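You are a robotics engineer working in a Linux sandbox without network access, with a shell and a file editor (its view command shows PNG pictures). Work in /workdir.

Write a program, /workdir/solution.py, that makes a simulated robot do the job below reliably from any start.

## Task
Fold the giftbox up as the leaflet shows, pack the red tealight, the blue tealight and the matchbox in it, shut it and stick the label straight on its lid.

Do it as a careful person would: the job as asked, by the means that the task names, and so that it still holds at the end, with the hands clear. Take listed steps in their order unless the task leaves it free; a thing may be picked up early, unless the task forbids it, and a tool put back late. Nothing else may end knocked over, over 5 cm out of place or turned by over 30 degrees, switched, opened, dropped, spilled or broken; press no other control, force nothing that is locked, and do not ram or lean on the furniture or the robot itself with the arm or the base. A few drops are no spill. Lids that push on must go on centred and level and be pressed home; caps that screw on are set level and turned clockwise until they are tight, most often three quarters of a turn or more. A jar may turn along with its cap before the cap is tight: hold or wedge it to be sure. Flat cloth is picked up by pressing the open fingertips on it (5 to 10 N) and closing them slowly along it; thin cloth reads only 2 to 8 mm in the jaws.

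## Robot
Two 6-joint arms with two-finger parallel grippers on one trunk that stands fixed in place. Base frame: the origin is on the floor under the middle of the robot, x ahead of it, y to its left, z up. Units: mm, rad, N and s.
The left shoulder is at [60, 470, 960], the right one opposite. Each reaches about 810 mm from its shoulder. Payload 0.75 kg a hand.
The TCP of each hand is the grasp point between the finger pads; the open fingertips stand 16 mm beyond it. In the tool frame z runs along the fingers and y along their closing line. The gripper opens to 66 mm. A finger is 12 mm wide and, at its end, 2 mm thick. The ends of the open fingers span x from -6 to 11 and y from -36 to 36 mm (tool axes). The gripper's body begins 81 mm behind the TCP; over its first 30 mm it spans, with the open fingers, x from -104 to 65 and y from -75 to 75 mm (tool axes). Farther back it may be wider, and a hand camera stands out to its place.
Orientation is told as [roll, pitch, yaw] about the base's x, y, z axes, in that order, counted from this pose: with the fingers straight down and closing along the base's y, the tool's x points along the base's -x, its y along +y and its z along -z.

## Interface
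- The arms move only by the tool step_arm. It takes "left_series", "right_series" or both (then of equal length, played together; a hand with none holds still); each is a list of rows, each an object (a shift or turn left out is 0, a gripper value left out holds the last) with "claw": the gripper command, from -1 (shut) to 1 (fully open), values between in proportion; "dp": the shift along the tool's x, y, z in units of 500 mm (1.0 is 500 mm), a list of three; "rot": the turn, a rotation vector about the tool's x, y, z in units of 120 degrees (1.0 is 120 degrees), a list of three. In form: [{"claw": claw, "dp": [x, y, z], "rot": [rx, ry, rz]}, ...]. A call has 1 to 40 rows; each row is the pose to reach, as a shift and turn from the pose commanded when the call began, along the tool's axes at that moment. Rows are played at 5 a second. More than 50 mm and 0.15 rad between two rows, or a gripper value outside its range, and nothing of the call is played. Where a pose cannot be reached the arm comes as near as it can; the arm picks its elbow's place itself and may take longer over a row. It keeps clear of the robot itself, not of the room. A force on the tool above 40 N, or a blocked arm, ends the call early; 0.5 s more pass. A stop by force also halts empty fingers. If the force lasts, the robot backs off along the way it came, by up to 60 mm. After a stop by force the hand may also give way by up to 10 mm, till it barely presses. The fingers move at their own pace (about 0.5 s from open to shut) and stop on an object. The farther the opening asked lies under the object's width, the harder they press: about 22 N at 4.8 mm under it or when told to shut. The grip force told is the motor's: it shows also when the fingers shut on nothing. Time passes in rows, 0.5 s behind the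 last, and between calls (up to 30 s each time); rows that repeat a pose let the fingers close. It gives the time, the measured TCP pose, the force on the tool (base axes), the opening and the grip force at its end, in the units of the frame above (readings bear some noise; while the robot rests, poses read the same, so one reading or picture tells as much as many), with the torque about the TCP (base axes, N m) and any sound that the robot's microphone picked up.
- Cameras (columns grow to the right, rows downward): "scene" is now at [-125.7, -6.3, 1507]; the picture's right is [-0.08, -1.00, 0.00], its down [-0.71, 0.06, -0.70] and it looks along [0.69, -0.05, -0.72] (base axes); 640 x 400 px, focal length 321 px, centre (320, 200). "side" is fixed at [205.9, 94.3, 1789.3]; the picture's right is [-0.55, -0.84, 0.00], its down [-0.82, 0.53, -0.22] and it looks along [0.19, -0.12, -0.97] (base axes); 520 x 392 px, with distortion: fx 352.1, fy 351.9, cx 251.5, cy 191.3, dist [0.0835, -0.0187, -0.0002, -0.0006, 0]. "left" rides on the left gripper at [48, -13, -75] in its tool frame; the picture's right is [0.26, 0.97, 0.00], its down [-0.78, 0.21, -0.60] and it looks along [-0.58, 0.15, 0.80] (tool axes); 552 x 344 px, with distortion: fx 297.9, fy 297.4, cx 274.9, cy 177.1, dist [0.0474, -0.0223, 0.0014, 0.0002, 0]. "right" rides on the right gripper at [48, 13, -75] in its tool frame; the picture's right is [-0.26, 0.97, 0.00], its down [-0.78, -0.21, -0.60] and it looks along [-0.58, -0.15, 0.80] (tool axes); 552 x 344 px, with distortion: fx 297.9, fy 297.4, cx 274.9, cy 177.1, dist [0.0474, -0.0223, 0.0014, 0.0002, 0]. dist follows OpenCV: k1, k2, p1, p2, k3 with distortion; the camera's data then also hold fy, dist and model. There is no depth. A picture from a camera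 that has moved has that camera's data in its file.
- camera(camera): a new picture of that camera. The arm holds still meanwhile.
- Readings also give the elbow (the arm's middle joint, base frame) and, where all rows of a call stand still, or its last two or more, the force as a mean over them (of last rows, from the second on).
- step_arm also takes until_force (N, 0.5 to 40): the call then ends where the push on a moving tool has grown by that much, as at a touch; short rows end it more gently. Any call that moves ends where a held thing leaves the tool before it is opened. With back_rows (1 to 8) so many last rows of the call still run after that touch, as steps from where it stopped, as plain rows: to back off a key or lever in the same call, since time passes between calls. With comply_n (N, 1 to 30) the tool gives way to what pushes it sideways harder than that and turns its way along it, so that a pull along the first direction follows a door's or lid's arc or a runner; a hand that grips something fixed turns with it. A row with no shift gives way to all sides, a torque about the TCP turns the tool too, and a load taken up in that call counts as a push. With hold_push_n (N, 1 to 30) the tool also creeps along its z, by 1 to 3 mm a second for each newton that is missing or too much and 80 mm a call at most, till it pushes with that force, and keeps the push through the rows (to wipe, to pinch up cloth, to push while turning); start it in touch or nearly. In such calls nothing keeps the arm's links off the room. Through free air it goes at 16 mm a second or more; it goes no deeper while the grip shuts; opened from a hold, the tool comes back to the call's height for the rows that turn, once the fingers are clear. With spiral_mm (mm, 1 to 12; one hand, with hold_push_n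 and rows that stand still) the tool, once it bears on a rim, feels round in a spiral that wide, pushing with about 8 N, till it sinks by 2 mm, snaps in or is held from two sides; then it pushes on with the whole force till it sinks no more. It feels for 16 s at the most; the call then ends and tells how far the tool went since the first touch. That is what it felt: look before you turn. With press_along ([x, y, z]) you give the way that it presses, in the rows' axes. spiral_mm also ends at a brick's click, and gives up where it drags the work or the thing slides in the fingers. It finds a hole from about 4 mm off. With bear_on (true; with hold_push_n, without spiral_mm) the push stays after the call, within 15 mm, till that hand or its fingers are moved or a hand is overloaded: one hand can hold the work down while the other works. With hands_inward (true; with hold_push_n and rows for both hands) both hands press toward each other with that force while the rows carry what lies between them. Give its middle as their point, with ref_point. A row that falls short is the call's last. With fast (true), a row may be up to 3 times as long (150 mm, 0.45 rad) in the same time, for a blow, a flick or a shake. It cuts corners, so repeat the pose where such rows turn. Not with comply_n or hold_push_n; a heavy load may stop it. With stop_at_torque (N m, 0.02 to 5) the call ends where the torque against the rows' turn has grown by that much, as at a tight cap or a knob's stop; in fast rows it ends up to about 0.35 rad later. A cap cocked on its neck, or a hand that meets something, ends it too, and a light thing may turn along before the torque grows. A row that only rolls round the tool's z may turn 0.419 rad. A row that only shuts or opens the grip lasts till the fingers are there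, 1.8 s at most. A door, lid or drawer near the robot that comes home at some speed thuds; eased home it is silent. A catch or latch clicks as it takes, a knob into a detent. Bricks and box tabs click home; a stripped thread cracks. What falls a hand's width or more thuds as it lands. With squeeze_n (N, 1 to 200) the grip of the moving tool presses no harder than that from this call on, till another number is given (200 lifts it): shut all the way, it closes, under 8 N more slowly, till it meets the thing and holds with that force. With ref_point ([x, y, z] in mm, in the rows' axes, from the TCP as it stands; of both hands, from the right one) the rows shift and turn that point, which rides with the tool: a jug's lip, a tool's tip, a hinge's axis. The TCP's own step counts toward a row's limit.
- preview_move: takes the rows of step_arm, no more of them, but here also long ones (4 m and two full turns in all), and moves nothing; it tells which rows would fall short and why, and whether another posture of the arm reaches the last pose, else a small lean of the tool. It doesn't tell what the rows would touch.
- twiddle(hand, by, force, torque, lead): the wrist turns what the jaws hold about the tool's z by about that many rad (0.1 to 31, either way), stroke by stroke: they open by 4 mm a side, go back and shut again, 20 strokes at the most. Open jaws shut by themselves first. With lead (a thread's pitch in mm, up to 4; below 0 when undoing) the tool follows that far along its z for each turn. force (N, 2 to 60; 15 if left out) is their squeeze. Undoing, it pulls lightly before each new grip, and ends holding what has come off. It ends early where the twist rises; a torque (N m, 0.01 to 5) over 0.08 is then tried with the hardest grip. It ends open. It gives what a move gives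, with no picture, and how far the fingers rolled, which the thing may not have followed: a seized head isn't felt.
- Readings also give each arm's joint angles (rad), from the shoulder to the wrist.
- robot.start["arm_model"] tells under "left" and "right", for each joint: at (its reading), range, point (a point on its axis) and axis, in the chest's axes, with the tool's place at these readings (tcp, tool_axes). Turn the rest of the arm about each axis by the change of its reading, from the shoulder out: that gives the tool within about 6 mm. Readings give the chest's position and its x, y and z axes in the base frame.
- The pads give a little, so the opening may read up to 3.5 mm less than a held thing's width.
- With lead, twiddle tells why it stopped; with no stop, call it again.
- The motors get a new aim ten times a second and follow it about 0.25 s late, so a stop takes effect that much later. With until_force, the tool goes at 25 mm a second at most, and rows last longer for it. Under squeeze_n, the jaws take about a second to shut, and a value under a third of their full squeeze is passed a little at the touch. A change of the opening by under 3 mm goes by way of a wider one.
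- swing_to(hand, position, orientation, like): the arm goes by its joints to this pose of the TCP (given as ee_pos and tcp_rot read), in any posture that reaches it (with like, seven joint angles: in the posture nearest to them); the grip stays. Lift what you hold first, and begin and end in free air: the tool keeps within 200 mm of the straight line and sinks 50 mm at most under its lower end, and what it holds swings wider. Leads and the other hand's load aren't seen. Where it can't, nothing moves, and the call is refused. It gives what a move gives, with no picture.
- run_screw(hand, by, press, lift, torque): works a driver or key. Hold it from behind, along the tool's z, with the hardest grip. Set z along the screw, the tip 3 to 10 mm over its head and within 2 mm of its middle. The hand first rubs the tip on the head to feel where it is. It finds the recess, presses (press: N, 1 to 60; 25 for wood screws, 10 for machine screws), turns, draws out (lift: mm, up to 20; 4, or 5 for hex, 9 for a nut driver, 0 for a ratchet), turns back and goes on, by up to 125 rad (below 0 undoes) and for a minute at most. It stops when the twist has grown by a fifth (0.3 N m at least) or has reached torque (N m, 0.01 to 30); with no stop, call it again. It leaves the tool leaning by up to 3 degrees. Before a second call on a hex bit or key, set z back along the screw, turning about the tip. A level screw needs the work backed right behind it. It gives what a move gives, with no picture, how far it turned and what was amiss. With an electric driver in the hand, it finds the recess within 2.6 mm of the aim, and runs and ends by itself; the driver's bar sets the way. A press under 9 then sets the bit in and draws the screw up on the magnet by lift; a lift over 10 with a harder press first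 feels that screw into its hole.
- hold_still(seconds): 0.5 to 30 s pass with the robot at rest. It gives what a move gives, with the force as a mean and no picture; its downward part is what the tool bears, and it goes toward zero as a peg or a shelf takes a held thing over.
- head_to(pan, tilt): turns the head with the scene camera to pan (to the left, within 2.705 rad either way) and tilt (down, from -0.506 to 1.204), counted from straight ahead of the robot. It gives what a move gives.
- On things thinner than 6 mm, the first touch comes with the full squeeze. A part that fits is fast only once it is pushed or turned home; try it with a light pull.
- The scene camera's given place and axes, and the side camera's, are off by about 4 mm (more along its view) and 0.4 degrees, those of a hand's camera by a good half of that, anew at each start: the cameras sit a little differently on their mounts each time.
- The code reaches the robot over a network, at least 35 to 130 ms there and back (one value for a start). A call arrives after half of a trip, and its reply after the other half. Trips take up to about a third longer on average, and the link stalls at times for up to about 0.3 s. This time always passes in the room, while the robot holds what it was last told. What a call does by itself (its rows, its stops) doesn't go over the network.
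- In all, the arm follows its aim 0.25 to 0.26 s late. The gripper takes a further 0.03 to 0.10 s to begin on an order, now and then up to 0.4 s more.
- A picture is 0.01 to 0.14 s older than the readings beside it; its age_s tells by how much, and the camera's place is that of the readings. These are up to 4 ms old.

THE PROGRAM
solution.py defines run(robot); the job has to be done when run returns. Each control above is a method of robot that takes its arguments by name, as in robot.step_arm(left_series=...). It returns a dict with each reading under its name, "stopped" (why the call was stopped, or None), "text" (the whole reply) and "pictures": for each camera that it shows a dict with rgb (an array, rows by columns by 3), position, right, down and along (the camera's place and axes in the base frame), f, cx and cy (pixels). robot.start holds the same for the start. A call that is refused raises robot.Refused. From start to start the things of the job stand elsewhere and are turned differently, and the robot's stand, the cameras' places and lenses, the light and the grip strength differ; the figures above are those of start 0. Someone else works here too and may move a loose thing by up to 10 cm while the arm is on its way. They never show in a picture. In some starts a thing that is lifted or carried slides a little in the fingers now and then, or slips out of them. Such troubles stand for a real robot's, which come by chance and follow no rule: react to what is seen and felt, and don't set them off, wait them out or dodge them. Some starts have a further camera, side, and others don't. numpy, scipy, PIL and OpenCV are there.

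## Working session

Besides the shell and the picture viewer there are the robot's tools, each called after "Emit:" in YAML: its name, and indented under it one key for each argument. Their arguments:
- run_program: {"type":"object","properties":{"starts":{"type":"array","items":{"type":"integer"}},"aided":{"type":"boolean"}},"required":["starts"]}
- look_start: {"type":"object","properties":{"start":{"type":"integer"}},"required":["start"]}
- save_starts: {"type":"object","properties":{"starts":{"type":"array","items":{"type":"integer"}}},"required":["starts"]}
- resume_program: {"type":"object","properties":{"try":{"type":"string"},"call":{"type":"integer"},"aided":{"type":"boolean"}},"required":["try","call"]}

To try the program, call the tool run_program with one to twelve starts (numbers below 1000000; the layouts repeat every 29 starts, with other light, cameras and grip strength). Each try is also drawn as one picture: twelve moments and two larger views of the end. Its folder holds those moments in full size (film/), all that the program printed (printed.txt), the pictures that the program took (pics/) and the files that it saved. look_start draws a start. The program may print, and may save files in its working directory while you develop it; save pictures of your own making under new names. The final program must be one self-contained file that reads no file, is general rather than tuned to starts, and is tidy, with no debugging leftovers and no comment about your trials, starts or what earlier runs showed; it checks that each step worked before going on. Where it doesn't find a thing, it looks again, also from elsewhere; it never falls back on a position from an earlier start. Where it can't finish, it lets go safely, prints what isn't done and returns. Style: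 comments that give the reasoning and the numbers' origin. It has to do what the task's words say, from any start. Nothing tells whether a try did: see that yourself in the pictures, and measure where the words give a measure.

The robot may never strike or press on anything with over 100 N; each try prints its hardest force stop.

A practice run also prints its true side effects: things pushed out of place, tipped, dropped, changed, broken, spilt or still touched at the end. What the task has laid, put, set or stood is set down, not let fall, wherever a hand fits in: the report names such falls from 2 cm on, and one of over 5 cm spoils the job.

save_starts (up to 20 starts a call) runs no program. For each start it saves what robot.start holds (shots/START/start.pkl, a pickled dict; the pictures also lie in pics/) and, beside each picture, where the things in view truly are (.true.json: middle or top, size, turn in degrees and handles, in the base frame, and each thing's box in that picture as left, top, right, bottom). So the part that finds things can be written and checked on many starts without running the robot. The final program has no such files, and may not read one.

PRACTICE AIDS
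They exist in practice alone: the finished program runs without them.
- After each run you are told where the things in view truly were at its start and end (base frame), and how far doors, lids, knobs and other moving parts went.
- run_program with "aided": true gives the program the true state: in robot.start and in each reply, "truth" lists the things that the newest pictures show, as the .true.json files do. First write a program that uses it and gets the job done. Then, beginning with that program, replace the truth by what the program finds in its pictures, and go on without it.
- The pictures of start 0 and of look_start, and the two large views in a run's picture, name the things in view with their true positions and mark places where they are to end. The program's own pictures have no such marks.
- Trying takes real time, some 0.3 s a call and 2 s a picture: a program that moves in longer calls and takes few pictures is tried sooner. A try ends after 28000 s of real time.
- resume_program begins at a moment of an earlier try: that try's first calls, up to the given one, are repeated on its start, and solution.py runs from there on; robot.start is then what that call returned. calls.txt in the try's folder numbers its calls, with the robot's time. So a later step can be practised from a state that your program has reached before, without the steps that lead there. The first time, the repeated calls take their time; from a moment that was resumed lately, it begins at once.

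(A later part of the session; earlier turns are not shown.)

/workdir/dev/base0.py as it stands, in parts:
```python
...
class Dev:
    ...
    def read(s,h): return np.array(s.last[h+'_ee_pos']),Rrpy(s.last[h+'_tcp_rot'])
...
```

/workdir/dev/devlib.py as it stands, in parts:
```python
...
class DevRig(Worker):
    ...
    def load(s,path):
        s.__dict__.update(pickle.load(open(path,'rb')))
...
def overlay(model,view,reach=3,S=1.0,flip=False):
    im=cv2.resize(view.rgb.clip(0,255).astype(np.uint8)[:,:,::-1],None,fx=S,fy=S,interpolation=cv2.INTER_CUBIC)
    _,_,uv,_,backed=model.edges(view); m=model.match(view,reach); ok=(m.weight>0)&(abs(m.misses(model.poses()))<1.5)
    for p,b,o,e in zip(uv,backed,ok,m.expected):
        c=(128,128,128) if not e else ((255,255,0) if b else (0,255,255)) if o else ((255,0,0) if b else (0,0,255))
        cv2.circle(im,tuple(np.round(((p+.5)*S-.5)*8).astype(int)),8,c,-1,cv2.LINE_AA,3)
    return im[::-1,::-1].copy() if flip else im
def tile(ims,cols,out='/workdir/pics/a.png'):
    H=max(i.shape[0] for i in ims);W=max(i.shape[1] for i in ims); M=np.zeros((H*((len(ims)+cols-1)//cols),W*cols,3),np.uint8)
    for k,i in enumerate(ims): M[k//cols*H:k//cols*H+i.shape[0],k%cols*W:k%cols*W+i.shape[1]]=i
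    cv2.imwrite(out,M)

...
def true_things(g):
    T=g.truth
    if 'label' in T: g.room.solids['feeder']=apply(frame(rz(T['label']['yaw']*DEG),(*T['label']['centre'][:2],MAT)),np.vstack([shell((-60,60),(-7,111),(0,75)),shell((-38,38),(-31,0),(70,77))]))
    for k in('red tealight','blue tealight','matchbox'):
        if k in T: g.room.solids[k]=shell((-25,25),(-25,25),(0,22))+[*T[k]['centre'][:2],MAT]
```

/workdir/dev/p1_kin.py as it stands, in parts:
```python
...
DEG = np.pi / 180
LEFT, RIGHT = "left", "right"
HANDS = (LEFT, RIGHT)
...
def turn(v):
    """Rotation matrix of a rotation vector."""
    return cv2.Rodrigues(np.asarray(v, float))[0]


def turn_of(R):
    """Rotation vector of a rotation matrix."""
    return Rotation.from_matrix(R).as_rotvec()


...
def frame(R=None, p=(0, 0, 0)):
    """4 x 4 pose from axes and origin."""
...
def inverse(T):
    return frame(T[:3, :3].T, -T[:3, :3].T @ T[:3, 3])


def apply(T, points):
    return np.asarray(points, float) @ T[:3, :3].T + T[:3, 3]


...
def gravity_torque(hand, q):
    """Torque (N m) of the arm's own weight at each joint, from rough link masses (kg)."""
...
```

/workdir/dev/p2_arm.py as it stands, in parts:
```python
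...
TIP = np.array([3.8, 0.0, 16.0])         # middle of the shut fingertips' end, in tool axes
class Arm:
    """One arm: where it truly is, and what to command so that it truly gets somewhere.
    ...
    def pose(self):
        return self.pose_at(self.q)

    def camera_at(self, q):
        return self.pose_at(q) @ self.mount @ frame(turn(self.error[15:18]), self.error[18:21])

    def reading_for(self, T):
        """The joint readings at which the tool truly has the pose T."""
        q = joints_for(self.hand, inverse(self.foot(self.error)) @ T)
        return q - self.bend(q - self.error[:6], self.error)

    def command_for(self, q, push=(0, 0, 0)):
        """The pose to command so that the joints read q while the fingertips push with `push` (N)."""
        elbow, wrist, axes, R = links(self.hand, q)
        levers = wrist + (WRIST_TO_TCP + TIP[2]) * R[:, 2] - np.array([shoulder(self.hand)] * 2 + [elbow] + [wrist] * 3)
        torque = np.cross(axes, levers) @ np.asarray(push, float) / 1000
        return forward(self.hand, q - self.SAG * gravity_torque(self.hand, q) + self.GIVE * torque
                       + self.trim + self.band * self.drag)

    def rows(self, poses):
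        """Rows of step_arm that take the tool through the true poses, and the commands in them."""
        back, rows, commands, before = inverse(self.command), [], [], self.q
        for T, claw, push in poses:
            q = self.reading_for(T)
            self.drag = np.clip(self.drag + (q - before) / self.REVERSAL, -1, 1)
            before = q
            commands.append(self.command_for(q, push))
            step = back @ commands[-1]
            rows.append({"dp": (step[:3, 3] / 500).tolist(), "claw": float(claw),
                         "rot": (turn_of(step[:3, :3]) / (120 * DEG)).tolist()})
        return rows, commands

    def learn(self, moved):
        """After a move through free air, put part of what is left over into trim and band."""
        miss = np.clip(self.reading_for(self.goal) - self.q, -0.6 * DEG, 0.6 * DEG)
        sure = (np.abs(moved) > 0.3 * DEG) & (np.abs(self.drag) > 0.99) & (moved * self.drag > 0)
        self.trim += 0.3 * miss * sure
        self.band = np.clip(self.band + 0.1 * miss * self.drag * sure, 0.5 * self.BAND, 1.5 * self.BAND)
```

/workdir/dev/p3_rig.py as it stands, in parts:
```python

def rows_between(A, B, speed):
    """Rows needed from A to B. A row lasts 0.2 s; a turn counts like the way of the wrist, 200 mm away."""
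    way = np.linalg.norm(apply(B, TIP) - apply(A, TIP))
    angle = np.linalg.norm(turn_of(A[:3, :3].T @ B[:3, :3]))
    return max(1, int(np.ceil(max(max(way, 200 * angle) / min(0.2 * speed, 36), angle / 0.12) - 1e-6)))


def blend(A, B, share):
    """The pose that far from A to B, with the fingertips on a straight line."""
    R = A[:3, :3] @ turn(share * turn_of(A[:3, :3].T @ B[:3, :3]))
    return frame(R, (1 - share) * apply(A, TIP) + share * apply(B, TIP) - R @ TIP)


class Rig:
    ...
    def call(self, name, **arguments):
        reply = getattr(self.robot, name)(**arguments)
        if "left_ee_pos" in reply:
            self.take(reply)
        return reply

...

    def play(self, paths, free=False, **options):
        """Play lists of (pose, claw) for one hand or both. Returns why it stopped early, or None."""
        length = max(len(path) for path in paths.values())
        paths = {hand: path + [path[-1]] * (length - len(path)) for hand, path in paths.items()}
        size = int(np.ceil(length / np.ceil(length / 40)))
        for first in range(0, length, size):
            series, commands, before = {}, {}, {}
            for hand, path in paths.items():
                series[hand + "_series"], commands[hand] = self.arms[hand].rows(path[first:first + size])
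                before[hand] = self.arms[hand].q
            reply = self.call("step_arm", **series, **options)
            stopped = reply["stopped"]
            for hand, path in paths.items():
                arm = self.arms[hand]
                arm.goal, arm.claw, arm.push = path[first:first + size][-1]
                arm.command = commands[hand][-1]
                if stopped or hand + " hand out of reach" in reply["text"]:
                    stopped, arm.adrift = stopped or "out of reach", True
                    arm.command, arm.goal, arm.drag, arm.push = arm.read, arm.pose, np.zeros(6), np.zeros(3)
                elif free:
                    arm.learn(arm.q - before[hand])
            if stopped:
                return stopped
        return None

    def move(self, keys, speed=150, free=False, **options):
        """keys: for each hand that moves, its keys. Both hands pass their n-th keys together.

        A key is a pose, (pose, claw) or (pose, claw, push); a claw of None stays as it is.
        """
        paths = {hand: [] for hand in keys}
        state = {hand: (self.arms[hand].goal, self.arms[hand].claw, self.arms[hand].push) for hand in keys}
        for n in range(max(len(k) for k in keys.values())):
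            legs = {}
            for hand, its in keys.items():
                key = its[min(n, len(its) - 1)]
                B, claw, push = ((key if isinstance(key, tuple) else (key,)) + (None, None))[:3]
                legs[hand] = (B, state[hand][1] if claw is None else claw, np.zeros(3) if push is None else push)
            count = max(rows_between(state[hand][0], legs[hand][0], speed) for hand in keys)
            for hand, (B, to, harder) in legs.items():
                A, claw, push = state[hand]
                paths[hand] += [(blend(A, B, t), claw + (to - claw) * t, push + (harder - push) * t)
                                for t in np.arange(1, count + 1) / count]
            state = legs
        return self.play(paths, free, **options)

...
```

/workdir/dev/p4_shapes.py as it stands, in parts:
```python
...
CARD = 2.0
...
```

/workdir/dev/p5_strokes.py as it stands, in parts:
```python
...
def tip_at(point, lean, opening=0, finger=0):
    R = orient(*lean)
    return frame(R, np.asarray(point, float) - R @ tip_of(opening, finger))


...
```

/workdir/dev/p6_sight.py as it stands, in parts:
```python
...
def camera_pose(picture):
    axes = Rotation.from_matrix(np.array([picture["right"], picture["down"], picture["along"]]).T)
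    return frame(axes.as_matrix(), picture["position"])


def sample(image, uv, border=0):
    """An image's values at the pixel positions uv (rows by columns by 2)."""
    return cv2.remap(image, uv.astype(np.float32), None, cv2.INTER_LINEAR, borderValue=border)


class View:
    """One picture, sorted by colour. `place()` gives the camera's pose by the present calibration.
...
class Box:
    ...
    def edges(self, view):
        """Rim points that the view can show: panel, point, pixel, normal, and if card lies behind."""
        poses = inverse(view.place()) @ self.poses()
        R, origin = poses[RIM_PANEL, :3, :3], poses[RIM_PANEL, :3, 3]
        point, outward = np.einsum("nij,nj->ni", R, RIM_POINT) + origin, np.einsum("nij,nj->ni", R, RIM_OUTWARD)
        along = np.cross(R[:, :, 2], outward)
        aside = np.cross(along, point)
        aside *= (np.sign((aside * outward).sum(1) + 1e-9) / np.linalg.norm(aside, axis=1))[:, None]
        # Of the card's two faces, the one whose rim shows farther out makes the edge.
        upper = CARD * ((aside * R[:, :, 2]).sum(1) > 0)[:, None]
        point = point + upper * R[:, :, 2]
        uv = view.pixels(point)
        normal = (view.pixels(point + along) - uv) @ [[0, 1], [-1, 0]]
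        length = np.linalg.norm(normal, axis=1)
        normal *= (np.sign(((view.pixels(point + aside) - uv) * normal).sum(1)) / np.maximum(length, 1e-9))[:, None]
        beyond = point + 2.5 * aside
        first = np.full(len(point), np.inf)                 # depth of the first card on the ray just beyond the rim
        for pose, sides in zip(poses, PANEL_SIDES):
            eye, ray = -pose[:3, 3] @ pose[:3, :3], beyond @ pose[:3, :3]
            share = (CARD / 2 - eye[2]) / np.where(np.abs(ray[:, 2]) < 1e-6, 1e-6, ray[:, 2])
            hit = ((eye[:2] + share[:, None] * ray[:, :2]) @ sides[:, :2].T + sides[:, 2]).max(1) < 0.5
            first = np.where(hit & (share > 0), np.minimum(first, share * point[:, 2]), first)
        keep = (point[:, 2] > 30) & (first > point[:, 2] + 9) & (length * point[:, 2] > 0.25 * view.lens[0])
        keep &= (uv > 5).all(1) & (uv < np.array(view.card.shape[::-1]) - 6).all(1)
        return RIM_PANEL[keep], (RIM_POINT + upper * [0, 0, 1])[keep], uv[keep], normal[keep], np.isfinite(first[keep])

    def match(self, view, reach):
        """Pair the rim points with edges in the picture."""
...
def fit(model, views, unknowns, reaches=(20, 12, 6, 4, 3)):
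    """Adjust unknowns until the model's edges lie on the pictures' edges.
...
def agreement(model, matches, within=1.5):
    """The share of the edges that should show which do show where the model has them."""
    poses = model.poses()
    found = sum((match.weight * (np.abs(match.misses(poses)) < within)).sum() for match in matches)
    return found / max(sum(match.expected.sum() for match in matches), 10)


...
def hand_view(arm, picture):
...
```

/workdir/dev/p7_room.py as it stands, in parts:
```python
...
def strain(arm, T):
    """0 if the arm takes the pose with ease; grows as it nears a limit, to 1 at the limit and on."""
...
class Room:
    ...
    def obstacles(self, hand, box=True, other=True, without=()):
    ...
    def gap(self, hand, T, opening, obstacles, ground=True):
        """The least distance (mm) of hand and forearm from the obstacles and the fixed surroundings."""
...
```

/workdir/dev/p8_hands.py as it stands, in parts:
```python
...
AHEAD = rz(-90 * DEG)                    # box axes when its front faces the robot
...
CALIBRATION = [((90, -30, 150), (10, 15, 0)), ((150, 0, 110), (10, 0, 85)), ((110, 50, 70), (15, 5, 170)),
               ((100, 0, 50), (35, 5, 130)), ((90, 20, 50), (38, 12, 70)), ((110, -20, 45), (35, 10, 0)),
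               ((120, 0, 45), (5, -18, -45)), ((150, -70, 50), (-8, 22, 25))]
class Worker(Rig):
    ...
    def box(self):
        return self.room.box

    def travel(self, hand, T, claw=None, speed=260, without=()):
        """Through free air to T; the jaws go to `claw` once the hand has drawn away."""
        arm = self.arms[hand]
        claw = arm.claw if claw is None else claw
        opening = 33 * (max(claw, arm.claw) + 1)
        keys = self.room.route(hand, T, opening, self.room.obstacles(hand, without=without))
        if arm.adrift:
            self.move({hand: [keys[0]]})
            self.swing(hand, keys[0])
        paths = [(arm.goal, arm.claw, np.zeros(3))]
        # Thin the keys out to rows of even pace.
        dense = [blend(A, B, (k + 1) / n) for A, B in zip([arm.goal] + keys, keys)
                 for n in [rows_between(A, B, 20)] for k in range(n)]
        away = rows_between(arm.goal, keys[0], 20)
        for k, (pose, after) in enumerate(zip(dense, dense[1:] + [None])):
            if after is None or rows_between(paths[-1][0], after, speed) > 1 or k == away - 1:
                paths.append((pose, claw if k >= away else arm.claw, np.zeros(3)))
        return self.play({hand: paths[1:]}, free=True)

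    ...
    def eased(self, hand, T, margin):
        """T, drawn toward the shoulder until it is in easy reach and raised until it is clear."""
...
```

Emit:
run_program:
  starts: [13,22,6]
  aided: true

```text
start 13: the program ran to its end; ended at 69 s after 50 calls; force stops 0; side effects: none; picture: runs/026_start13/film.png
truly, at the start (base frame, mm): giftbox middle [386.0, -19.0, 749.0], turned -90.0 degrees; red tealight middle [321.0, 325.0, 759.0], turned -3.0 degrees; giftbox inside top [390.0, -19.0, 750.0], turned -90.0 degrees; blue tealight middle [585.0, 296.0, 759.0], turned 100.0 degrees; matchbox middle [468.0, 309.0, 756.0], turned -104.0 degrees; label middle [441.0, -324.0, 823.0], turned -90.0 degrees; giftbox front wall middle [317.0, -19.0, 749.0], turned to 0.0 degrees (shut 90.0, open 0.0); giftbox right front ear middle [319.0, -152.0, 749.0], turned to -0.0 degrees (shut 90.0, open 0.0); giftbox right outer wall middle [387.0, -159.0, 749.0], turned to 0.0 degrees (shut 90.0, open 0.0); giftbox left inner wall middle [386.0, 171.0, 749.0], turned to -0.0 degrees (shut 90.0, open 0.0); giftbox right wall top middle [387.0, -185.0, 749.0], turned to -0.0 degrees (shut 90.0, open 0.0); giftbox left wall top middle [386.0, 146.0, 749.0], turned to -0.0 degrees (shut 90.0, open 0.0); giftbox right inner wall middle [387.0, -210.0, 749.0], turned to -0.0 degrees (shut 90.0, open 0.0); giftbox left outer wall middle [386.0, 120.0, 749.0], turned to 0.0 degrees (shut 90.0, open 0.0); giftbox back wall middle [456.0, -19.0, 749.0], turned to -0.0 degrees (shut 90.0, open 0.0); giftbox right back ear middle [454.0, -152.0, 749.0], turned to 0.0 degrees (shut 90.0, open 0.0)
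truly, at the end (base frame, mm): giftbox middle [386.0, -19.0, 749.0], turned -90.0 degrees; red tealight middle [321.0, 325.0, 759.0], turned -3.0 degrees; giftbox inside top [390.0, -19.0, 750.0], turned -90.0 degrees; blue tealight middle [585.0, 296.0, 759.0], turned 100.0 degrees; matchbox middle [468.0, 309.0, 756.0], turned -104.0 degrees; label middle [441.0, -324.0, 823.0], turned -90.0 degrees; label feeder middle [493.0, -324.0, 785.0], turned -90.0 degrees; giftbox right inner wall middle [387.0, -210.0, 749.0], turned to -0.0 degrees (shut 90.0, open 0.0); giftbox right wall top middle [387.0, -185.0, 749.0], turned to -0.0 degrees (shut 90.0, open 0.0); giftbox left inner wall middle [386.0, 171.0, 749.0], turned to -0.0 degrees (shut 90.0, open 0.0); giftbox right outer wall middle [387.0, -159.0, 749.0], turned to 0.0 degrees (shut 90.0, open 0.0); giftbox right front ear middle [319.0, -152.0, 749.0], turned to -0.0 degrees (shut 90.0, open 0.0); giftbox left wall top middle [386.0, 146.0, 749.0], turned to -0.0 degrees (shut 90.0, open 0.0); giftbox right back ear middle [454.0, -152.0, 749.0], turned to 0.0 degrees (shut 90.0, open 0.0); giftbox left outer wall middle [386.0, 120.0, 749.0], turned to 0.0 degrees (shut 90.0, open 0.0); giftbox left front ear middle [318.0, 113.0, 749.0], turned to -0.0 degrees (shut 90.0, open 0.0)
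truly, parts that move: giftbox front wall turns from 90 (shut) to 0 (open) degrees: 0 at the start, 0 to 0 on the way, 0 at the end; giftbox right front ear turns from 90 (shut) to 0 (open) degrees: -0 at the start, -0 to -0 on the way, -0 at the end; giftbox right outer wall turns from 90 (shut) to 0 (open) degrees: 0 at the start, 0 to 0 on the way, 0 at the end; giftbox left inner wall turns from 90 (shut) to 0 (open) degrees: -0 at the start, -0 to -0 on the way, -0 at the end; giftbox right wall top turns from 90 (shut) to 0 (open) degrees: -0 at the start, -0 to -0 on the way, -0 at the end; giftbox left wall top turns from 90 (shut) to 0 (open) degrees: -0 at the start, -0 to -0 on the way, -0 at the end; giftbox right inner wall turns from 90 (shut) to 0 (open) degrees: -0 at the start, -0 to -0 on the way, -0 at the end; giftbox left outer wall turns from 90 (shut) to 0 (open) degrees: 0 at the start, 0 to 0 on the way, 0 at the end
[383.4 -17.1] -89.59578137161813 [386.0, -19.0, 749.0]
   10 cal left 0 0.99
   12 cal left 1 0.96
   14 cal left 2 0.97
   16 cal left 3 0.84
   18 cal left 4 0.85
   20 cal left 5 0.95
   22 cal left 6 1.00
   24 cal left 7 0.93
left 0.9338168631006345 [ 0.4 -0.2  0.4 -2.6 -0.3 -1.1] [-5.9 -2.  -1.3] [ 0.2 -0.2  1.6] cpu 2.8620598189999997
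24 cal t36 l[379.2 132.5 798.9] e[-0.1 -0.9  0.7] F[-7  5  1] o66 r[ 330.1 -360.6  937.6] e[ 0.1 -0.6 -0.4] F[ 1  1 -1] o66  | box [386 -19 749] -90 t0
   27 cal right 0 1.01
   29 cal right 1 0.97
   31 cal right 2 0.97
   33 cal right 3 0.91
   35 cal right 4 0.91
   37 cal right 5 0.95
   39 cal right 6 1.00
   41 cal right 7 1.04
right 0.9596701310438318 [-0.2 -0.4  0.4  1.4 -0.4 -0.9] [-1.3 -1.9 -1.4] [-0.1  0.5  0.5] cpu 5.495685158
41 cal t65 l[328.  361.7 936.5] e[-2.   1.7 -1.5] F[ 1 -1  0] o66 r[ 379.9 -165.9  798.2] e[0.7 0.5 0.7] F[-6 -5  1] o66  | box [386 -19 749] -90 t0
SAVED state 42
(0, 0, 0) -1 gap 1 [180.8 -42.  829. ] [ 28.  38. -55.] every row is in reach
(0, 0, 90) 33 gap -4 [176.  -48.2 829. ] [-28.  59. -55.] 
(0, 0, 180) 39 gap -5 [ 175.  -117.7  825. ] [-26.2  37.7 -51. ] 
(0, -40, 0) 23 gap -17 [163.3 -80.  804.7] [ 67.   0. -98.] 
(0, -40, 180) 10 gap -21 [159.1 -52.  805.4] [-112.  -28. -143.] 
(0, -20, 90) 24 gap -3 [176.8 -46.2 819.4] [-30.  76. -77.] 
(45, 0, 90) 31 gap -11 [ 169.  -153.7  815.8] [ 15.  76. -77.] 
(40, 0, 0) 34 gap -8 [ 166.8 -136.6  825.4] [ 67.   0. -72.]

start 22: the program ran to its end; ended at 70 s after 50 calls; force stops 0; side effects: none; picture: runs/026_start22/film.png
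truly, at the start (base frame, mm): giftbox middle [385.0, -64.0, 749.0], turned -90.0 degrees; red tealight middle [457.0, 284.0, 759.0], turned -111.0 degrees; giftbox inside top [389.0, -64.0, 750.0], turned -90.0 degrees; blue tealight middle [590.0, 286.0, 759.0], turned 112.0 degrees; matchbox middle [330.0, 255.0, 756.0], turned -147.0 degrees; label middle [438.0, -369.0, 823.0], turned -90.0 degrees; giftbox left inner wall middle [385.0, 127.0, 749.0], turned to -0.0 degrees (shut 90.0, open 0.0); giftbox left wall top middle [385.0, 102.0, 749.0], turned to -0.0 degrees (shut 90.0, open 0.0); giftbox front wall middle [315.0, -63.0, 749.0], turned to 0.0 degrees (shut 90.0, open 0.0); giftbox left outer wall middle [385.0, 76.0, 749.0], turned to 0.0 degrees (shut 90.0, open 0.0); giftbox left front ear middle [317.0, 69.0, 749.0], turned to -0.0 degrees (shut 90.0, open 0.0); giftbox left back ear middle [453.0, 69.0, 749.0], turned to 0.0 degrees (shut 90.0, open 0.0); giftbox right front ear middle [317.0, -196.0, 749.0], turned to -0.0 degrees (shut 90.0, open 0.0); giftbox right outer wall middle [385.0, -203.0, 749.0], turned to 0.0 degrees (shut 90.0, open 0.0); giftbox right wall top middle [384.0, -229.0, 749.0], turned to -0.0 degrees (shut 90.0, open 0.0); giftbox back wall middle [454.0, -64.0, 749.0], turned to -0.0 degrees (shut 90.0, open 0.0)
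truly, at the end (base frame, mm): giftbox middle [385.0, -64.0, 749.0], turned -90.0 degrees; red tealight middle [457.0, 284.0, 759.0], turned -111.0 degrees; giftbox inside top [389.0, -64.0, 750.0], turned -90.0 degrees; blue tealight middle [590.0, 286.0, 759.0], turned 112.0 degrees; matchbox middle [330.0, 255.0, 756.0], turned -147.0 degrees; label middle [438.0, -369.0, 823.0], turned -90.0 degrees; label feeder middle [490.0, -369.0, 785.0], turned -90.0 degrees; giftbox right inner wall middle [384.0, -254.0, 749.0], turned to -0.0 degrees (shut 90.0, open 0.0); giftbox right wall top middle [384.0, -229.0, 749.0], turned to -0.0 degrees (shut 90.0, open 0.0); giftbox right outer wall middle [385.0, -203.0, 749.0], turned to 0.0 degrees (shut 90.0, open 0.0); giftbox right front ear middle [317.0, -196.0, 749.0], turned to -0.0 degrees (shut 90.0, open 0.0); giftbox right back ear middle [452.0, -196.0, 749.0], turned to 0.0 degrees (shut 90.0, open 0.0); giftbox left inner wall middle [385.0, 127.0, 749.0], turned to -0.0 degrees (shut 90.0, open 0.0); giftbox right lid wing middle [524.0, -188.0, 749.0], turned to 0.0 degrees (shut 90.0, open 0.0); giftbox left wall top middle [385.0, 102.0, 749.0], turned to -0.0 degrees (shut 90.0, open 0.0); giftbox left outer wall middle [385.0, 76.0, 749.0], turned to 0.0 degrees (shut 90.0, open 0.0)
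truly, parts that move: giftbox left inner wall turns from 90 (shut) to 0 (open) degrees: -0 at the start, -0 to -0 on the way, -0 at the end; giftbox left wall top turns from 90 (shut) to 0 (open) degrees: -0 at the start, -0 to -0 on the way, -0 at the end; giftbox front wall turns from 90 (shut) to 0 (open) degrees: 0 at the start, 0 to 0 on the way, 0 at the end; giftbox left outer wall turns from 90 (shut) to 0 (open) degrees: 0 at the start, 0 to 0 on the way, 0 at the end; giftbox left front ear turns from 90 (shut) to 0 (open) degrees: -0 at the start, -0 to -0 on the way, -0 at the end; giftbox left back ear turns from 90 (shut) to 0 (open) degrees: 0 at the start, 0 to 0 on the way, 0 at the end; giftbox right front ear turns from 90 (shut) to 0 (open) degrees: -0 at the start, -0 to -0 on the way, -0 at the end; giftbox right outer wall turns from 90 (shut) to 0 (open) degrees: 0 at the start, 0 to 0 on the way, 0 at the end
[380.2 -62.2] -90.20801232641146 [385.0, -64.0, 749.0]
   10 cal left 0 0.99
   12 cal left 1 0.97
   14 cal left 2 0.95
   16 cal left 3 0.84
   18 cal left 4 0.89
   20 cal left 5 0.98
   22 cal left 6 1.00
   24 cal left 7 0.83
left 0.9212340377443778 [-0.2 -0.8  0.5  1.2  1.   2.8] [ 1.5  4.4 -1.5] [ 0.4  2.2 -5. ] cpu 2.353589187
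24 cal t37 l[375.1  87.4 796.3] e[-1.2  0.3 -0.3] F[-7  7  1] o66 r[ 327.  -360.4  940.7] e[-3.  -0.4  2.7] F[ 0  0 -1] o66  | box [385 -64 749] -90 t0
   27 cal right 0 0.99
   29 cal right 1 0.97
   31 cal right 2 0.95
   33 cal right 3 0.87
   35 cal right 4 0.87
   37 cal right 5 0.91
   39 cal right 6 1.00
   41 cal right 7 0.88
right 0.9249999999999999 [-0.  -0.5  0.8 -0.4 -0.6 -2.2] [-4.4  1.7 -1.6] [-3.7 -0.3 -3.4] cpu 5.154886693
41 cal t67 l[327.1 360.6 939.4] e[-2.9  0.6  1.4] F[1 0 0] o66 r[ 376.9 -211.6  797.9] e[ 0.8  0.8 -0.2] F[-5 -3  0] o66  | box [385 -64 749] -90 t0
SAVED state 42
(0, 0, 0) -1 gap 1 [180.8 -42.  829. ] [ 28.  38. -55.] every row is in reach
(0, 0, 90) 33 gap -4 [176.  -48.2 829. ] [-28.  59. -55.] 
(0, 0, 180) 39 gap -5 [ 175.  -117.7  825. ] [-26.2  37.7 -51. ] 
(0, -40, 0) 24 gap -22 [158.3 -80.  804.7] [ 67.   0. -98.] 
(0, -40, 180) 10 gap -21 [159.1 -52.  805.4] [-112.  -28. -143.] 
(0, -20, 90) 24 gap -3 [176.8 -46.2 819.4] [-30.  76. -77.] 
(45, 0, 90) 30 gap -6 [ 174.  -143.1  826.4] [  0.  76. -77.] 
(40, 0, 0) 34 gap -8 [ 166.8 -136.6  825.4] [ 67.   0. -72.]

start 6: the program crashed; ended at 58 s after 38 calls; force stops 0; side effects: none; picture: runs/026_start6/film.png
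truly, at the start (base frame, mm): giftbox middle [289.0, 0.0, 749.0], turned -90.0 degrees; red tealight middle [374.0, 352.0, 759.0], turned 93.0 degrees; giftbox inside top [293.0, 0.0, 750.0], turned -90.0 degrees; blue tealight middle [518.0, 350.0, 759.0], turned -97.0 degrees; matchbox middle [477.0, 219.0, 756.0], turned 118.0 degrees; label middle [343.0, -305.0, 823.0], turned -90.0 degrees; giftbox left inner wall middle [289.0, 190.0, 749.0], turned to -0.0 degrees (shut 90.0, open 0.0); giftbox left wall top middle [289.0, 165.0, 749.0], turned to -0.0 degrees (shut 90.0, open 0.0); giftbox left back ear middle [357.0, 133.0, 749.0], turned to 0.0 degrees (shut 90.0, open 0.0); giftbox left outer wall middle [289.0, 139.0, 749.0], turned to 0.0 degrees (shut 90.0, open 0.0); giftbox left lid wing middle [428.0, 124.0, 749.0], turned to 0.0 degrees (shut 90.0, open 0.0); giftbox front wall middle [220.0, 0.0, 749.0], turned to 0.0 degrees (shut 90.0, open 0.0); giftbox left front ear middle [221.0, 133.0, 749.0], turned to -0.0 degrees (shut 90.0, open 0.0); giftbox back wall middle [359.0, 0.0, 749.0], turned to -0.0 degrees (shut 90.0, open 0.0); green project board middle [354.0, 0.0, 744.0], turned -90.0 degrees; giftbox right outer wall middle [289.0, -139.0, 749.0], turned to 0.0 degrees (shut 90.0, open 0.0)
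truly, at the end (base frame, mm): giftbox middle [289.0, 0.0, 749.0], turned -90.0 degrees; red tealight middle [374.0, 352.0, 759.0], turned 93.0 degrees; giftbox inside top [293.0, 0.0, 750.0], turned -90.0 degrees; blue tealight middle [518.0, 350.0, 759.0], turned -97.0 degrees; matchbox middle [477.0, 219.0, 756.0], turned 118.0 degrees; label middle [343.0, -305.0, 823.0], turned -90.0 degrees; giftbox right back ear middle [357.0, -133.0, 749.0], turned to 0.0 degrees (shut 90.0, open 0.0); giftbox right outer wall middle [289.0, -139.0, 749.0], turned to 0.0 degrees (shut 90.0, open 0.0); giftbox right wall top middle [289.0, -165.0, 749.0], turned to -0.0 degrees (shut 90.0, open 0.0); giftbox right lid wing middle [428.0, -124.0, 749.0], turned to 0.0 degrees (shut 90.0, open 0.0); giftbox right inner wall middle [289.0, -190.0, 749.0], turned to -0.0 degrees (shut 90.0, open 0.0); giftbox right front ear middle [221.0, -133.0, 749.0], turned to -0.0 degrees (shut 90.0, open 0.0); giftbox back wall middle [359.0, 0.0, 749.0], turned to -0.0 degrees (shut 90.0, open 0.0); green project board middle [354.0, 0.0, 744.0], turned -90.0 degrees; giftbox lid middle [427.0, 0.0, 749.0], turned to -0.0 degrees (shut 90.0, open 0.0); giftbox front wall middle [220.0, 0.0, 749.0], turned to 0.0 degrees (shut 90.0, open 0.0)
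truly, parts that move: giftbox left inner wall turns from 90 (shut) to 0 (open) degrees: -0 at the start, -0 to -0 on the way, -0 at the end; giftbox left wall top turns from 90 (shut) to 0 (open) degrees: -0 at the start, -0 to -0 on the way, -0 at the end; giftbox left back ear turns from 90 (shut) to 0 (open) degrees: 0 at the start, 0 to 0 on the way, 0 at the end; giftbox left outer wall turns from 90 (shut) to 0 (open) degrees: 0 at the start, 0 to 0 on the way, 0 at the end; giftbox left lid wing turns from 90 (shut) to 0 (open) degrees: 0 at the start, 0 to 0 on the way, 0 at the end; giftbox front wall turns from 90 (shut) to 0 (open) degrees: 0 at the start, 0 to 0 on the way, 0 at the end; giftbox left front ear turns from 90 (shut) to 0 (open) degrees: -0 at the start, -0 to -0 on the way, -0 at the end; giftbox back wall turns from 90 (shut) to 0 (open) degrees: -0 at the start, -0 to -0 on the way, -0 at the end
[301.9  -5.3] -90.02296481761175 [289.0, 0.0, 749.0]
   10 cal left 0 0.98
   12 cal left 1 0.97
   14 cal left 2 0.97
   16 cal left 3 0.85
   18 cal left 4 0.87
   20 cal left 5 0.94
   22 cal left 6 1.00
   24 cal left 7 0.96
left 0.9304915082667868 [-0.1 -0.5  0.8  0.2 -3.3 -2. ] [ 4.8 -5.1 -0.2] [-1.9  2.2  0.4] cpu 2.357251046
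24 cal t35 l[298.3 144.3 796.5] e[ 0.1 -0.1 -0.4] F[-4  4  1] o66 r[ 327.6 -362.3  938.2] e[-2.4 -2.3  0.2] F[ 1  1 -1] o66  | box [289   0 749] -90 t0
   27 cal right 0 1.01
   29 cal right 1 0.64
   31 cal right 2 0.98
   33 cal right 3 0.87
   35 cal right 4 0.89
   37 cal right 5 0.75
Traceback (most recent call last):
  File "solution.py", line 1084, in run
    print(h,g.calibrate(h),g.arms[h].error[:6]/DEG,g.arms[h].error[6:9],g.arms[h].error[18:],'cpu',time.process_time()-t0); g.show('cal'); g.rest(h)
            ~~~~~~~~~~~^^^
  File "solution.py", line 969, in calibrate
    self.travel(hand, self.eased(hand, T, 35 if n < 2 else 20), 1)
    ~~~~~~~~~~~^^^^^^^^^^^^^^^^^^^^^^^^^^^^^^^^^^^^^^^^^^^^^^^^^^^
  File "solution.py", line 939, in travel
    return self.play({hand: paths[1:]}, free=True)
           ~~~~~~~~~^^^^^^^^^^^^^^^^^^^^^^^^^^^^^^
  File "solution.py", line 278, in play
    reply = self.call("step_arm", **series, **options)
  File "solution.py", line 997, in call
    r=super().call(name,**k); s.n+=1
  File "solution.py", line 253, in call
    reply = getattr(self.robot, name)(**arguments)
Refused: row 11 steps farther than a row can; nothing moved
```

```bash
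cd /workdir/dev; cat >> lib.py <<'E'
def loadview(path,latest=None):
    d=pickle.load(open(path,'rb')); 
    if d['cam'] in HANDS:
        arm=d['arms'][d['cam']]
        if latest is not None: arm.error=latest['arms'][d['cam']].error
        d['view']=hand_view(arm,d['pic'])
    else:
        G=camera_pose(d['pic']); e=d['head']; d['view']=View(d['pic'],lambda:G@frame(turn(e[:3]),e[3:]))
    return d
def offline(start=4,state=None):
    class Fake: pass
    f=Fake(); f.start=pickle.load(open('/workdir/shots/%d/start.pkl'%start,'rb')); g=DevRig(f)
    if state: g.load(state)
    return g
E
cat > t.py <<'E'
from lib import *
F=sorted(glob.glob('../runs/026_start6/view_*.pkl')); last=pickle.load(open(F[-1],'rb'))
D=[loadview(f,last) for f in F]; tile([overlay(last['box'],d['view'],flip=True,S=.7) for d in D[9:]],3)
g=offline(6); g.arms.update(last['arms']); g.room.box=last['box']; g.truth=last['truth']; true_things(g)
h=RIGHT; arm=g.arms[h]
def play(p,free=False):
    for T,c,_ in p[h]: print(arm.reading_for(T),int(g.room.gap(h,T,66,g.room.obstacles(h))),apply(T,TIP))
g.play=play
middle = frame(AHEAD, apply(g.box.frame, [0, 66, 0])); (x,y,z),lean=CALIBRATION[6]; T=middle@tip_at((x,y,z),lean); print(arm.reading_for(arm.goal),arm.reading_for(T),strain(arm,T)); T=g.eased(h,T,20); g.travel(h,T,1)
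E
OMP_NUM_THREADS=1 python3 t.py
```

```text
[ 0.7  0.4  1.9  0.9  0.7 -0.1] [ 1.   0.4  1.9 -0.4  0.6  2. ] 0
[ 0.7  0.4  1.9  0.9  0.7 -0.1] 21 [ 347.9 -115.3  813. ]
[0.7 0.4 1.9 0.8 0.7 0.1] 19 [ 340.  -119.9  808.5]
[0.7 0.4 1.9 0.7 0.7 0.3] 20 [ 335.2 -124.8  805. ]
[0.8 0.4 1.9 0.5 0.7 0.6] 25 [ 333.2 -129.4  802.9]
[0.8 0.4 1.9 0.4 0.7 0.8] 33 [ 334.  -133.3  802.4]
[0.8 0.4 1.9 0.3 0.7 1. ] 38 [ 337.2 -136.   803.6]
[0.9 0.4 1.9 0.1 0.7 1.2] 40 [ 342.3 -137.1  806.8]
[ 0.9  0.4  1.9 -0.   0.7  1.4] 40 [ 349.  -136.2  812. ]
[ 0.9  0.4  1.9 -0.1  0.7  1.6] 40 [ 356.7 -133.2  819.3]
[ 0.9  0.4  1.9 -0.3  0.7  1.8] 40 [ 363.9 -128.7  827.6]
[ 1.   0.4  1.9 -0.4  0.6  2. ] 29 [ 367.9 -125.3  793. ]
```

View /workdir/pics/a.png

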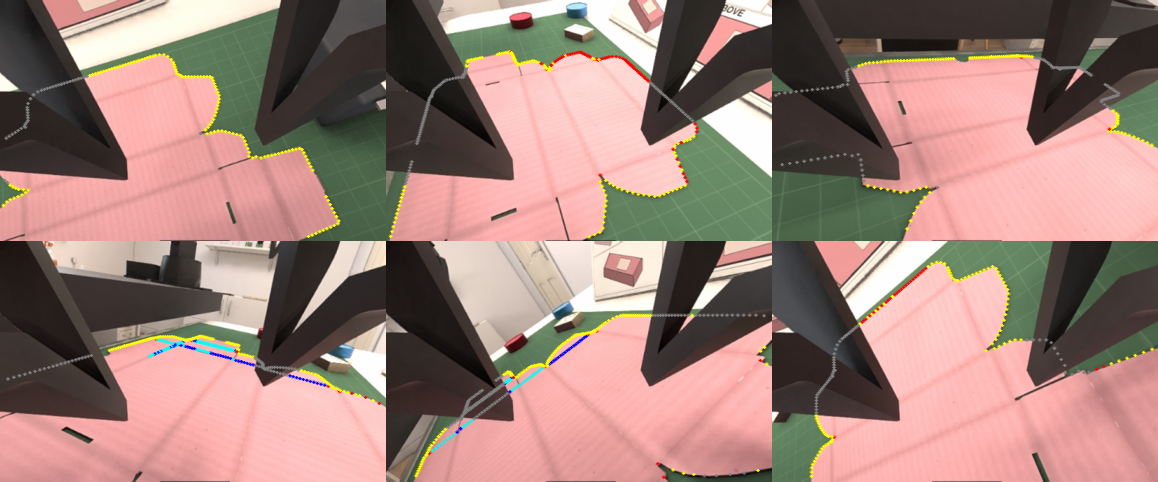

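```bash
cd /workdir/dev; python3 - <<'E'
s=open('p6_sight.py').read()
s=s.replace('''            first = np.where(hit & (share > 0), np.minimum(first, share * point[:, 2]), first)
''','''            flush = np.abs(eye[2] + point @ pose[:3, 2] - CARD / 2) < 4      # the card runs on: no edge shows
            first = np.where(hit & (share > 0), np.minimum(first, share * point[:, 2] * ~flush), first)
''')
open('p6_sight.py','w').write(s)
s=open('p2_arm.py').read()
a=s.index("    def rows(self"); b=s.index("    def learn")
s=s[:a]+'''    def commands(self, path):
        """The commands that take the tool through a path of (true pose, claw, push)."""
        commands, before = [], self.q
        for T, _, push in path:
            q = self.reading_for(T)
            self.drag = np.clip(self.drag + (q - before) / self.REVERSAL, -1, 1)
            before = q
            commands.append(self.command_for(q, push))
        return commands

    def row(self, command, claw):
        step = inverse(self.command) @ command
        return {"dp": (step[:3, 3] / 500).tolist(), "rot": (turn_of(step[:3, :3]) / (120 * DEG)).tolist(),
                "claw": float(claw)}

'''+s[b:]
open('p2_arm.py','w').write(s)
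s=open('p3_rig.py').read()
a=s.index("    def play("); b=s.index("    def move(")
s=s[:a]+'''    def play(self, paths, free=False, **options):
        """Play paths of (pose, claw, push) for one hand or both. Returns why it stopped early, or None."""
        arms, length = [self.arms[hand] for hand in paths], max(len(path) for path in paths.values())
        paths = [path + [path[-1]] * (length - len(path)) for path in paths.values()]
        before, rows = [arm.q for arm in arms], [[(arm.command, arm.claw) for arm in arms]]
        for commands, keys in zip(zip(*[arm.commands(path) for arm, path in zip(arms, paths)]), zip(*paths)):
            last = rows[-1]
            parts = max(rows_between(A, B, 230, 0.14) for (A, _), B in zip(last, commands))
            rows += [[(blend(A, B, (k + 1) / parts), key[1]) for (A, _), B, key in zip(last, commands, keys)]
                     for k in range(parts)]
        for chunk in np.array_split(np.arange(1, len(rows)), (len(rows) + 38) // 40):
            reply = self.call("step_arm", **options, **{arm.hand + "_series": [arm.row(*rows[k][n]) for k in chunk]
                                                        for n, arm in enumerate(arms)})
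            for arm, (command, claw) in zip(arms, rows[chunk[-1]]):
                arm.command, arm.claw = command, claw
            stopped = reply["stopped"] or ("out of reach" if "out of reach" in reply["text"] else None)
            if stopped:
                for arm in arms:
                    arm.command, arm.goal, arm.adrift = arm.read, arm.pose, True
                    arm.drag, arm.push = np.zeros(6), np.zeros(3)
                return stopped
        for arm, path, q in zip(arms, paths, before):
            arm.goal, _, arm.push = path[-1]
            if free:
                arm.learn(arm.q - q)
        return None

'''+s[b:]
s=s.replace('''def rows_between(A, B, speed):''','''def rows_between(A, B, speed, most=0.12):''').replace("max(way, 200 * angle) / min(0.2 * speed, 36), angle / 0.12)","max(way, 200 * angle) / (0.2 * speed), angle / most)")
open('p3_rig.py','w').write(s)
s=open('p8_hands.py').read()
s=s.replace("speed=260","speed=180")
open('p8_hands.py','w').write(s)
E
cat > t.py <<'E'
from lib import *
np.set_printoptions(precision=2)
for r in('026_start6','026_start13','026_start22'):
  F=sorted(glob.glob('../runs/%s/view_*.pkl'%r)); last=pickle.load(open(F[-1],'rb')); box=last['box']
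  D=[loadview(f,last) for f in F]
  for h in HANDS:
    Dh=[d for d in D if d['cam']==h]; e=last['arms'][h].error; V=[]; X=[]
    for d in Dh:
        a=d['arms'][h]; x=np.zeros(6); X.append(x); v=d['view']; v.place=(lambda a,q,x:lambda:a.camera_at(q+x))(a,a.q.copy(),x); V.append(v)
    fit(box,V,[(e,np.zeros(21),Arm.SPREAD)]+[(x,np.zeros(6),np.array([.05,.05,.05,.3,.3,.3])*DEG) for x in X],(8,6,4,4))
    print(r,h,e[:6]/DEG,e[11:15]/DEG)
    for d,x,v in zip(Dh,X,V): a=d['arms'][h]; print('   ',x[3:]/DEG,'tau',gravity_torque(h,a.q)[3:],'drag',a.drag[3:].round().astype(int),'%.2f'%agreement(box,[box.match(v,3)]))
E
OMP_NUM_THREADS=1 python3 t.py
```

```text
026_start6 left [-0.13  0.31  0.07  0.22 -3.23 -2.02] [-0.01 -0.01  0.    0.03]
    [ 0.06 -0.06 -0.03] tau [-0.15 -0.01  0.01] drag [1 1 1] 0.99
    [ 0.08  0.06 -0.04] tau [-0.11  0.09  0.  ] drag [-1 -1 -1] 0.97
    [ 0.03  0.02 -0.03] tau [-0.2  -0.05 -0.01] drag [ 1  1 -1] 0.97
    [-0.05  0.01  0.01] tau [-0.29 -0.16 -0.02] drag [ 1 -1  1] 0.95
    [-0.04  0.    0.07] tau [-0.34 -0.16  0.03] drag [-1  1  1] 0.93
    [-0.04  0.02 -0.05] tau [-0.25 -0.12  0.04] drag [ 1 -1  1] 0.95
    [-0.05  0.05  0.03] tau [0.16 0.06 0.02] drag [-1 -1  1] 1.00
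    [ 0.02 -0.14  0.02] tau [-0.08 -0.22  0.  ] drag [ 1  1 -1] 0.98
026_start6 right [-0.55  0.38 -0.33 -0.01  1.49  1.68] [-0.02 -0.06  0.01 -0.04]
    [-0.05 -0.11  0.03] tau [-0.15 -0.01  0.01] drag [1 1 1] 1.01
    [ 0.08 -0.1  -0.01] tau [-0.11  0.13  0.  ] drag [-1 -1 -1] 0.65
    [ 0.04  0.01 -0.05] tau [-0.19 -0.01 -0.02] drag [ 1  1 -1] 0.99
    [-0.    0.16  0.04] tau [-0.26 -0.12 -0.02] drag [ 1 -1  1] 0.92
    [-0.02  0.08  0.02] tau [-0.31 -0.13  0.02] drag [-1  1  1] 0.93
    [-0.05 -0.03 -0.  ] tau [-0.22 -0.06  0.04] drag [-1 -1  1] 0.84
026_start13 left [ 0.57 -0.25  0.36 -2.52 -0.18 -0.94] [ 0.   -0.01  0.   -0.01]
    [ 0.02 -0.04  0.02] tau [-0.16 -0.01  0.01] drag [1 1 1] 0.99
    [-0.05 -0.    0.01] tau [-0.16  0.11  0.  ] drag [-1 -1 -1] 0.96
    [-0.01 -0.01 -0.02] tau [-0.25 -0.02 -0.02] drag [ 1  1 -1] 0.96
    [ 0.05 -0.02 -0.02] tau [-0.35 -0.07 -0.02] drag [ 1 -1  1] 0.96
    [-0.03 -0.03 -0.01] tau [-0.41 -0.06  0.03] drag [1 1 1] 0.94
    [-0.03  0.06 -0.01] tau [-0.3  -0.04  0.04] drag [-1 -1  1] 0.96
    [-0.03 -0.01  0.01] tau [0.13 0.15 0.02] drag [-1 -1  1] 1.00
    [0.05 0.05 0.01] tau [-0.1  -0.19  0.  ] drag [ 1  1 -1] 0.96
026_start13 right [-0.24 -0.38  0.43  1.48 -0.38 -1.01] [ 0.   -0.02 -0.03 -0.01]
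    [-0.03  0.01  0.  ] tau [-0.16 -0.02  0.01] drag [1 1 1] 0.99
    [ 0.02 -0.07 -0.02] tau [-0.12  0.09  0.  ] drag [-1 -1 -1] 0.96
    [ 0.01 -0.02 -0.05] tau [-0.2  -0.03 -0.02] drag [ 1  1 -1] 0.97
    [ 0.08  0.01 -0.02] tau [-0.32 -0.1  -0.02] drag [ 1 -1  1] 0.95
    [0.02 0.05 0.02] tau [-0.38 -0.09  0.03] drag [1 1 1] 0.93
    [-0.07  0.04  0.06] tau [-0.28 -0.06  0.04] drag [-1 -1  1] 0.96
    [-0.06  0.    0.  ] tau [0.15 0.15 0.02] drag [-1 -1  1] 1.00
    [ 0.04 -0.03  0.01] tau [-0.05 -0.19  0.  ] drag [ 1  1 -1] 0.95
026_start22 left [-0.25 -0.3   0.13  1.48  1.09  2.6 ] [-0.   -0.03  0.03  0.03]
    [-0.08  0.03  0.02] tau [-0.16  0.01  0.01] drag [1 1 1] 0.99
    [-0.01 -0.06 -0.  ] tau [-0.11  0.13 -0.  ] drag [-1 -1 -1] 0.99
    [ 0.06 -0.04 -0.01] tau [-0.2   0.01 -0.02] drag [ 1  1 -1] 0.96
    [ 0.1   0.05 -0.05] tau [-0.32  0.01 -0.02] drag [ 1 -1  1] 0.96
    [-0.09  0.06  0.03] tau [-0.38  0.02  0.02] drag [1 1 1] 0.92
    [-0.06  0.24  0.05] tau [-0.26  0.04  0.04] drag [-1 -1  1] 0.96
    [ 0.07 -0.05  0.02] tau [0.18 0.14 0.02] drag [-1 -1  1] 1.00
    [ 0.02 -0.21 -0.04] tau [-0.08 -0.17  0.  ] drag [ 1  1 -1] 0.93
026_start22 right [ 0.25 -0.37  0.59 -0.22 -0.58 -1.98] [ 0.   -0.02  0.01  0.  ]
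    [-0.02 -0.    0.03] tau [-0.15 -0.03  0.01] drag [1 1 1] 0.99
    [-0.09  0.02 -0.06] tau [-0.14  0.08  0.  ] drag [-1 -1 -1] 0.97
    [ 0.01 -0.12 -0.03] tau [-0.21 -0.05 -0.02] drag [ 1  1 -1] 0.95
    [ 0.05 -0.09 -0.04] tau [-0.32 -0.15 -0.02] drag [ 1 -1  1] 0.96
    [-0.05 -0.   -0.03] tau [-0.38 -0.15  0.03] drag [-1  1  1] 0.92
    [0.03 0.14 0.01] tau [-0.28 -0.1   0.04] drag [-1 -1  1] 0.95
    [0.04 0.02 0.05] tau [0.12 0.16 0.02] drag [-1 -1  1] 0.98
    [0.04 0.03 0.05] tau [-0.05 -0.2   0.  ] drag [ 1  1 -1] 0.93
```

```bash
cd /workdir/dev; cat > t.py <<'E'
from lib import *
np.set_printoptions(precision=2)
F=sorted(glob.glob('../runs/026_start6/view_*.pkl')); last=pickle.load(open(F[-1],'rb')); box=last['box']
d=loadview(F[10],last); v=d['view']; _,_,uv,n,b=box.edges(v); m=box.match(v,3)
bad=np.flatnonzero((m.weight==0)&(m.expected>0))[::8]
for k in bad: print(uv[k],sample(v.rgb,(uv[k]-2.5*n[k])[None,None])[0,0],sample(v.magenta,(uv[k]-2.5*n[k])[None,None])[0,0])
E
OMP_NUM_THREADS=1 python3 t.py
```

```text
[321.56 244.32] [253.89 196.73 191.55] 0.22536859
[106.63 160.79] [252.36 210.93 201.96] 0.13417274
[188.75 239.33] [253.64 220.83 213.61] 0.10399641
[203.34 252.58] [254.22 217.17 211.33] 0.12868357
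[227.79 262.77] [252.8  217.7  210.65] 0.114948764
[326.76 251.82] [252.07 206.26 200.34] 0.16918473
[297.2  263.43] [252.07 211.12 204.14] 0.14171347
[270.54 267.93] [252.92 215.16 208.85] 0.13035232
[123.65  89.87] [253.12 208.31 203.27] 0.16803798
```

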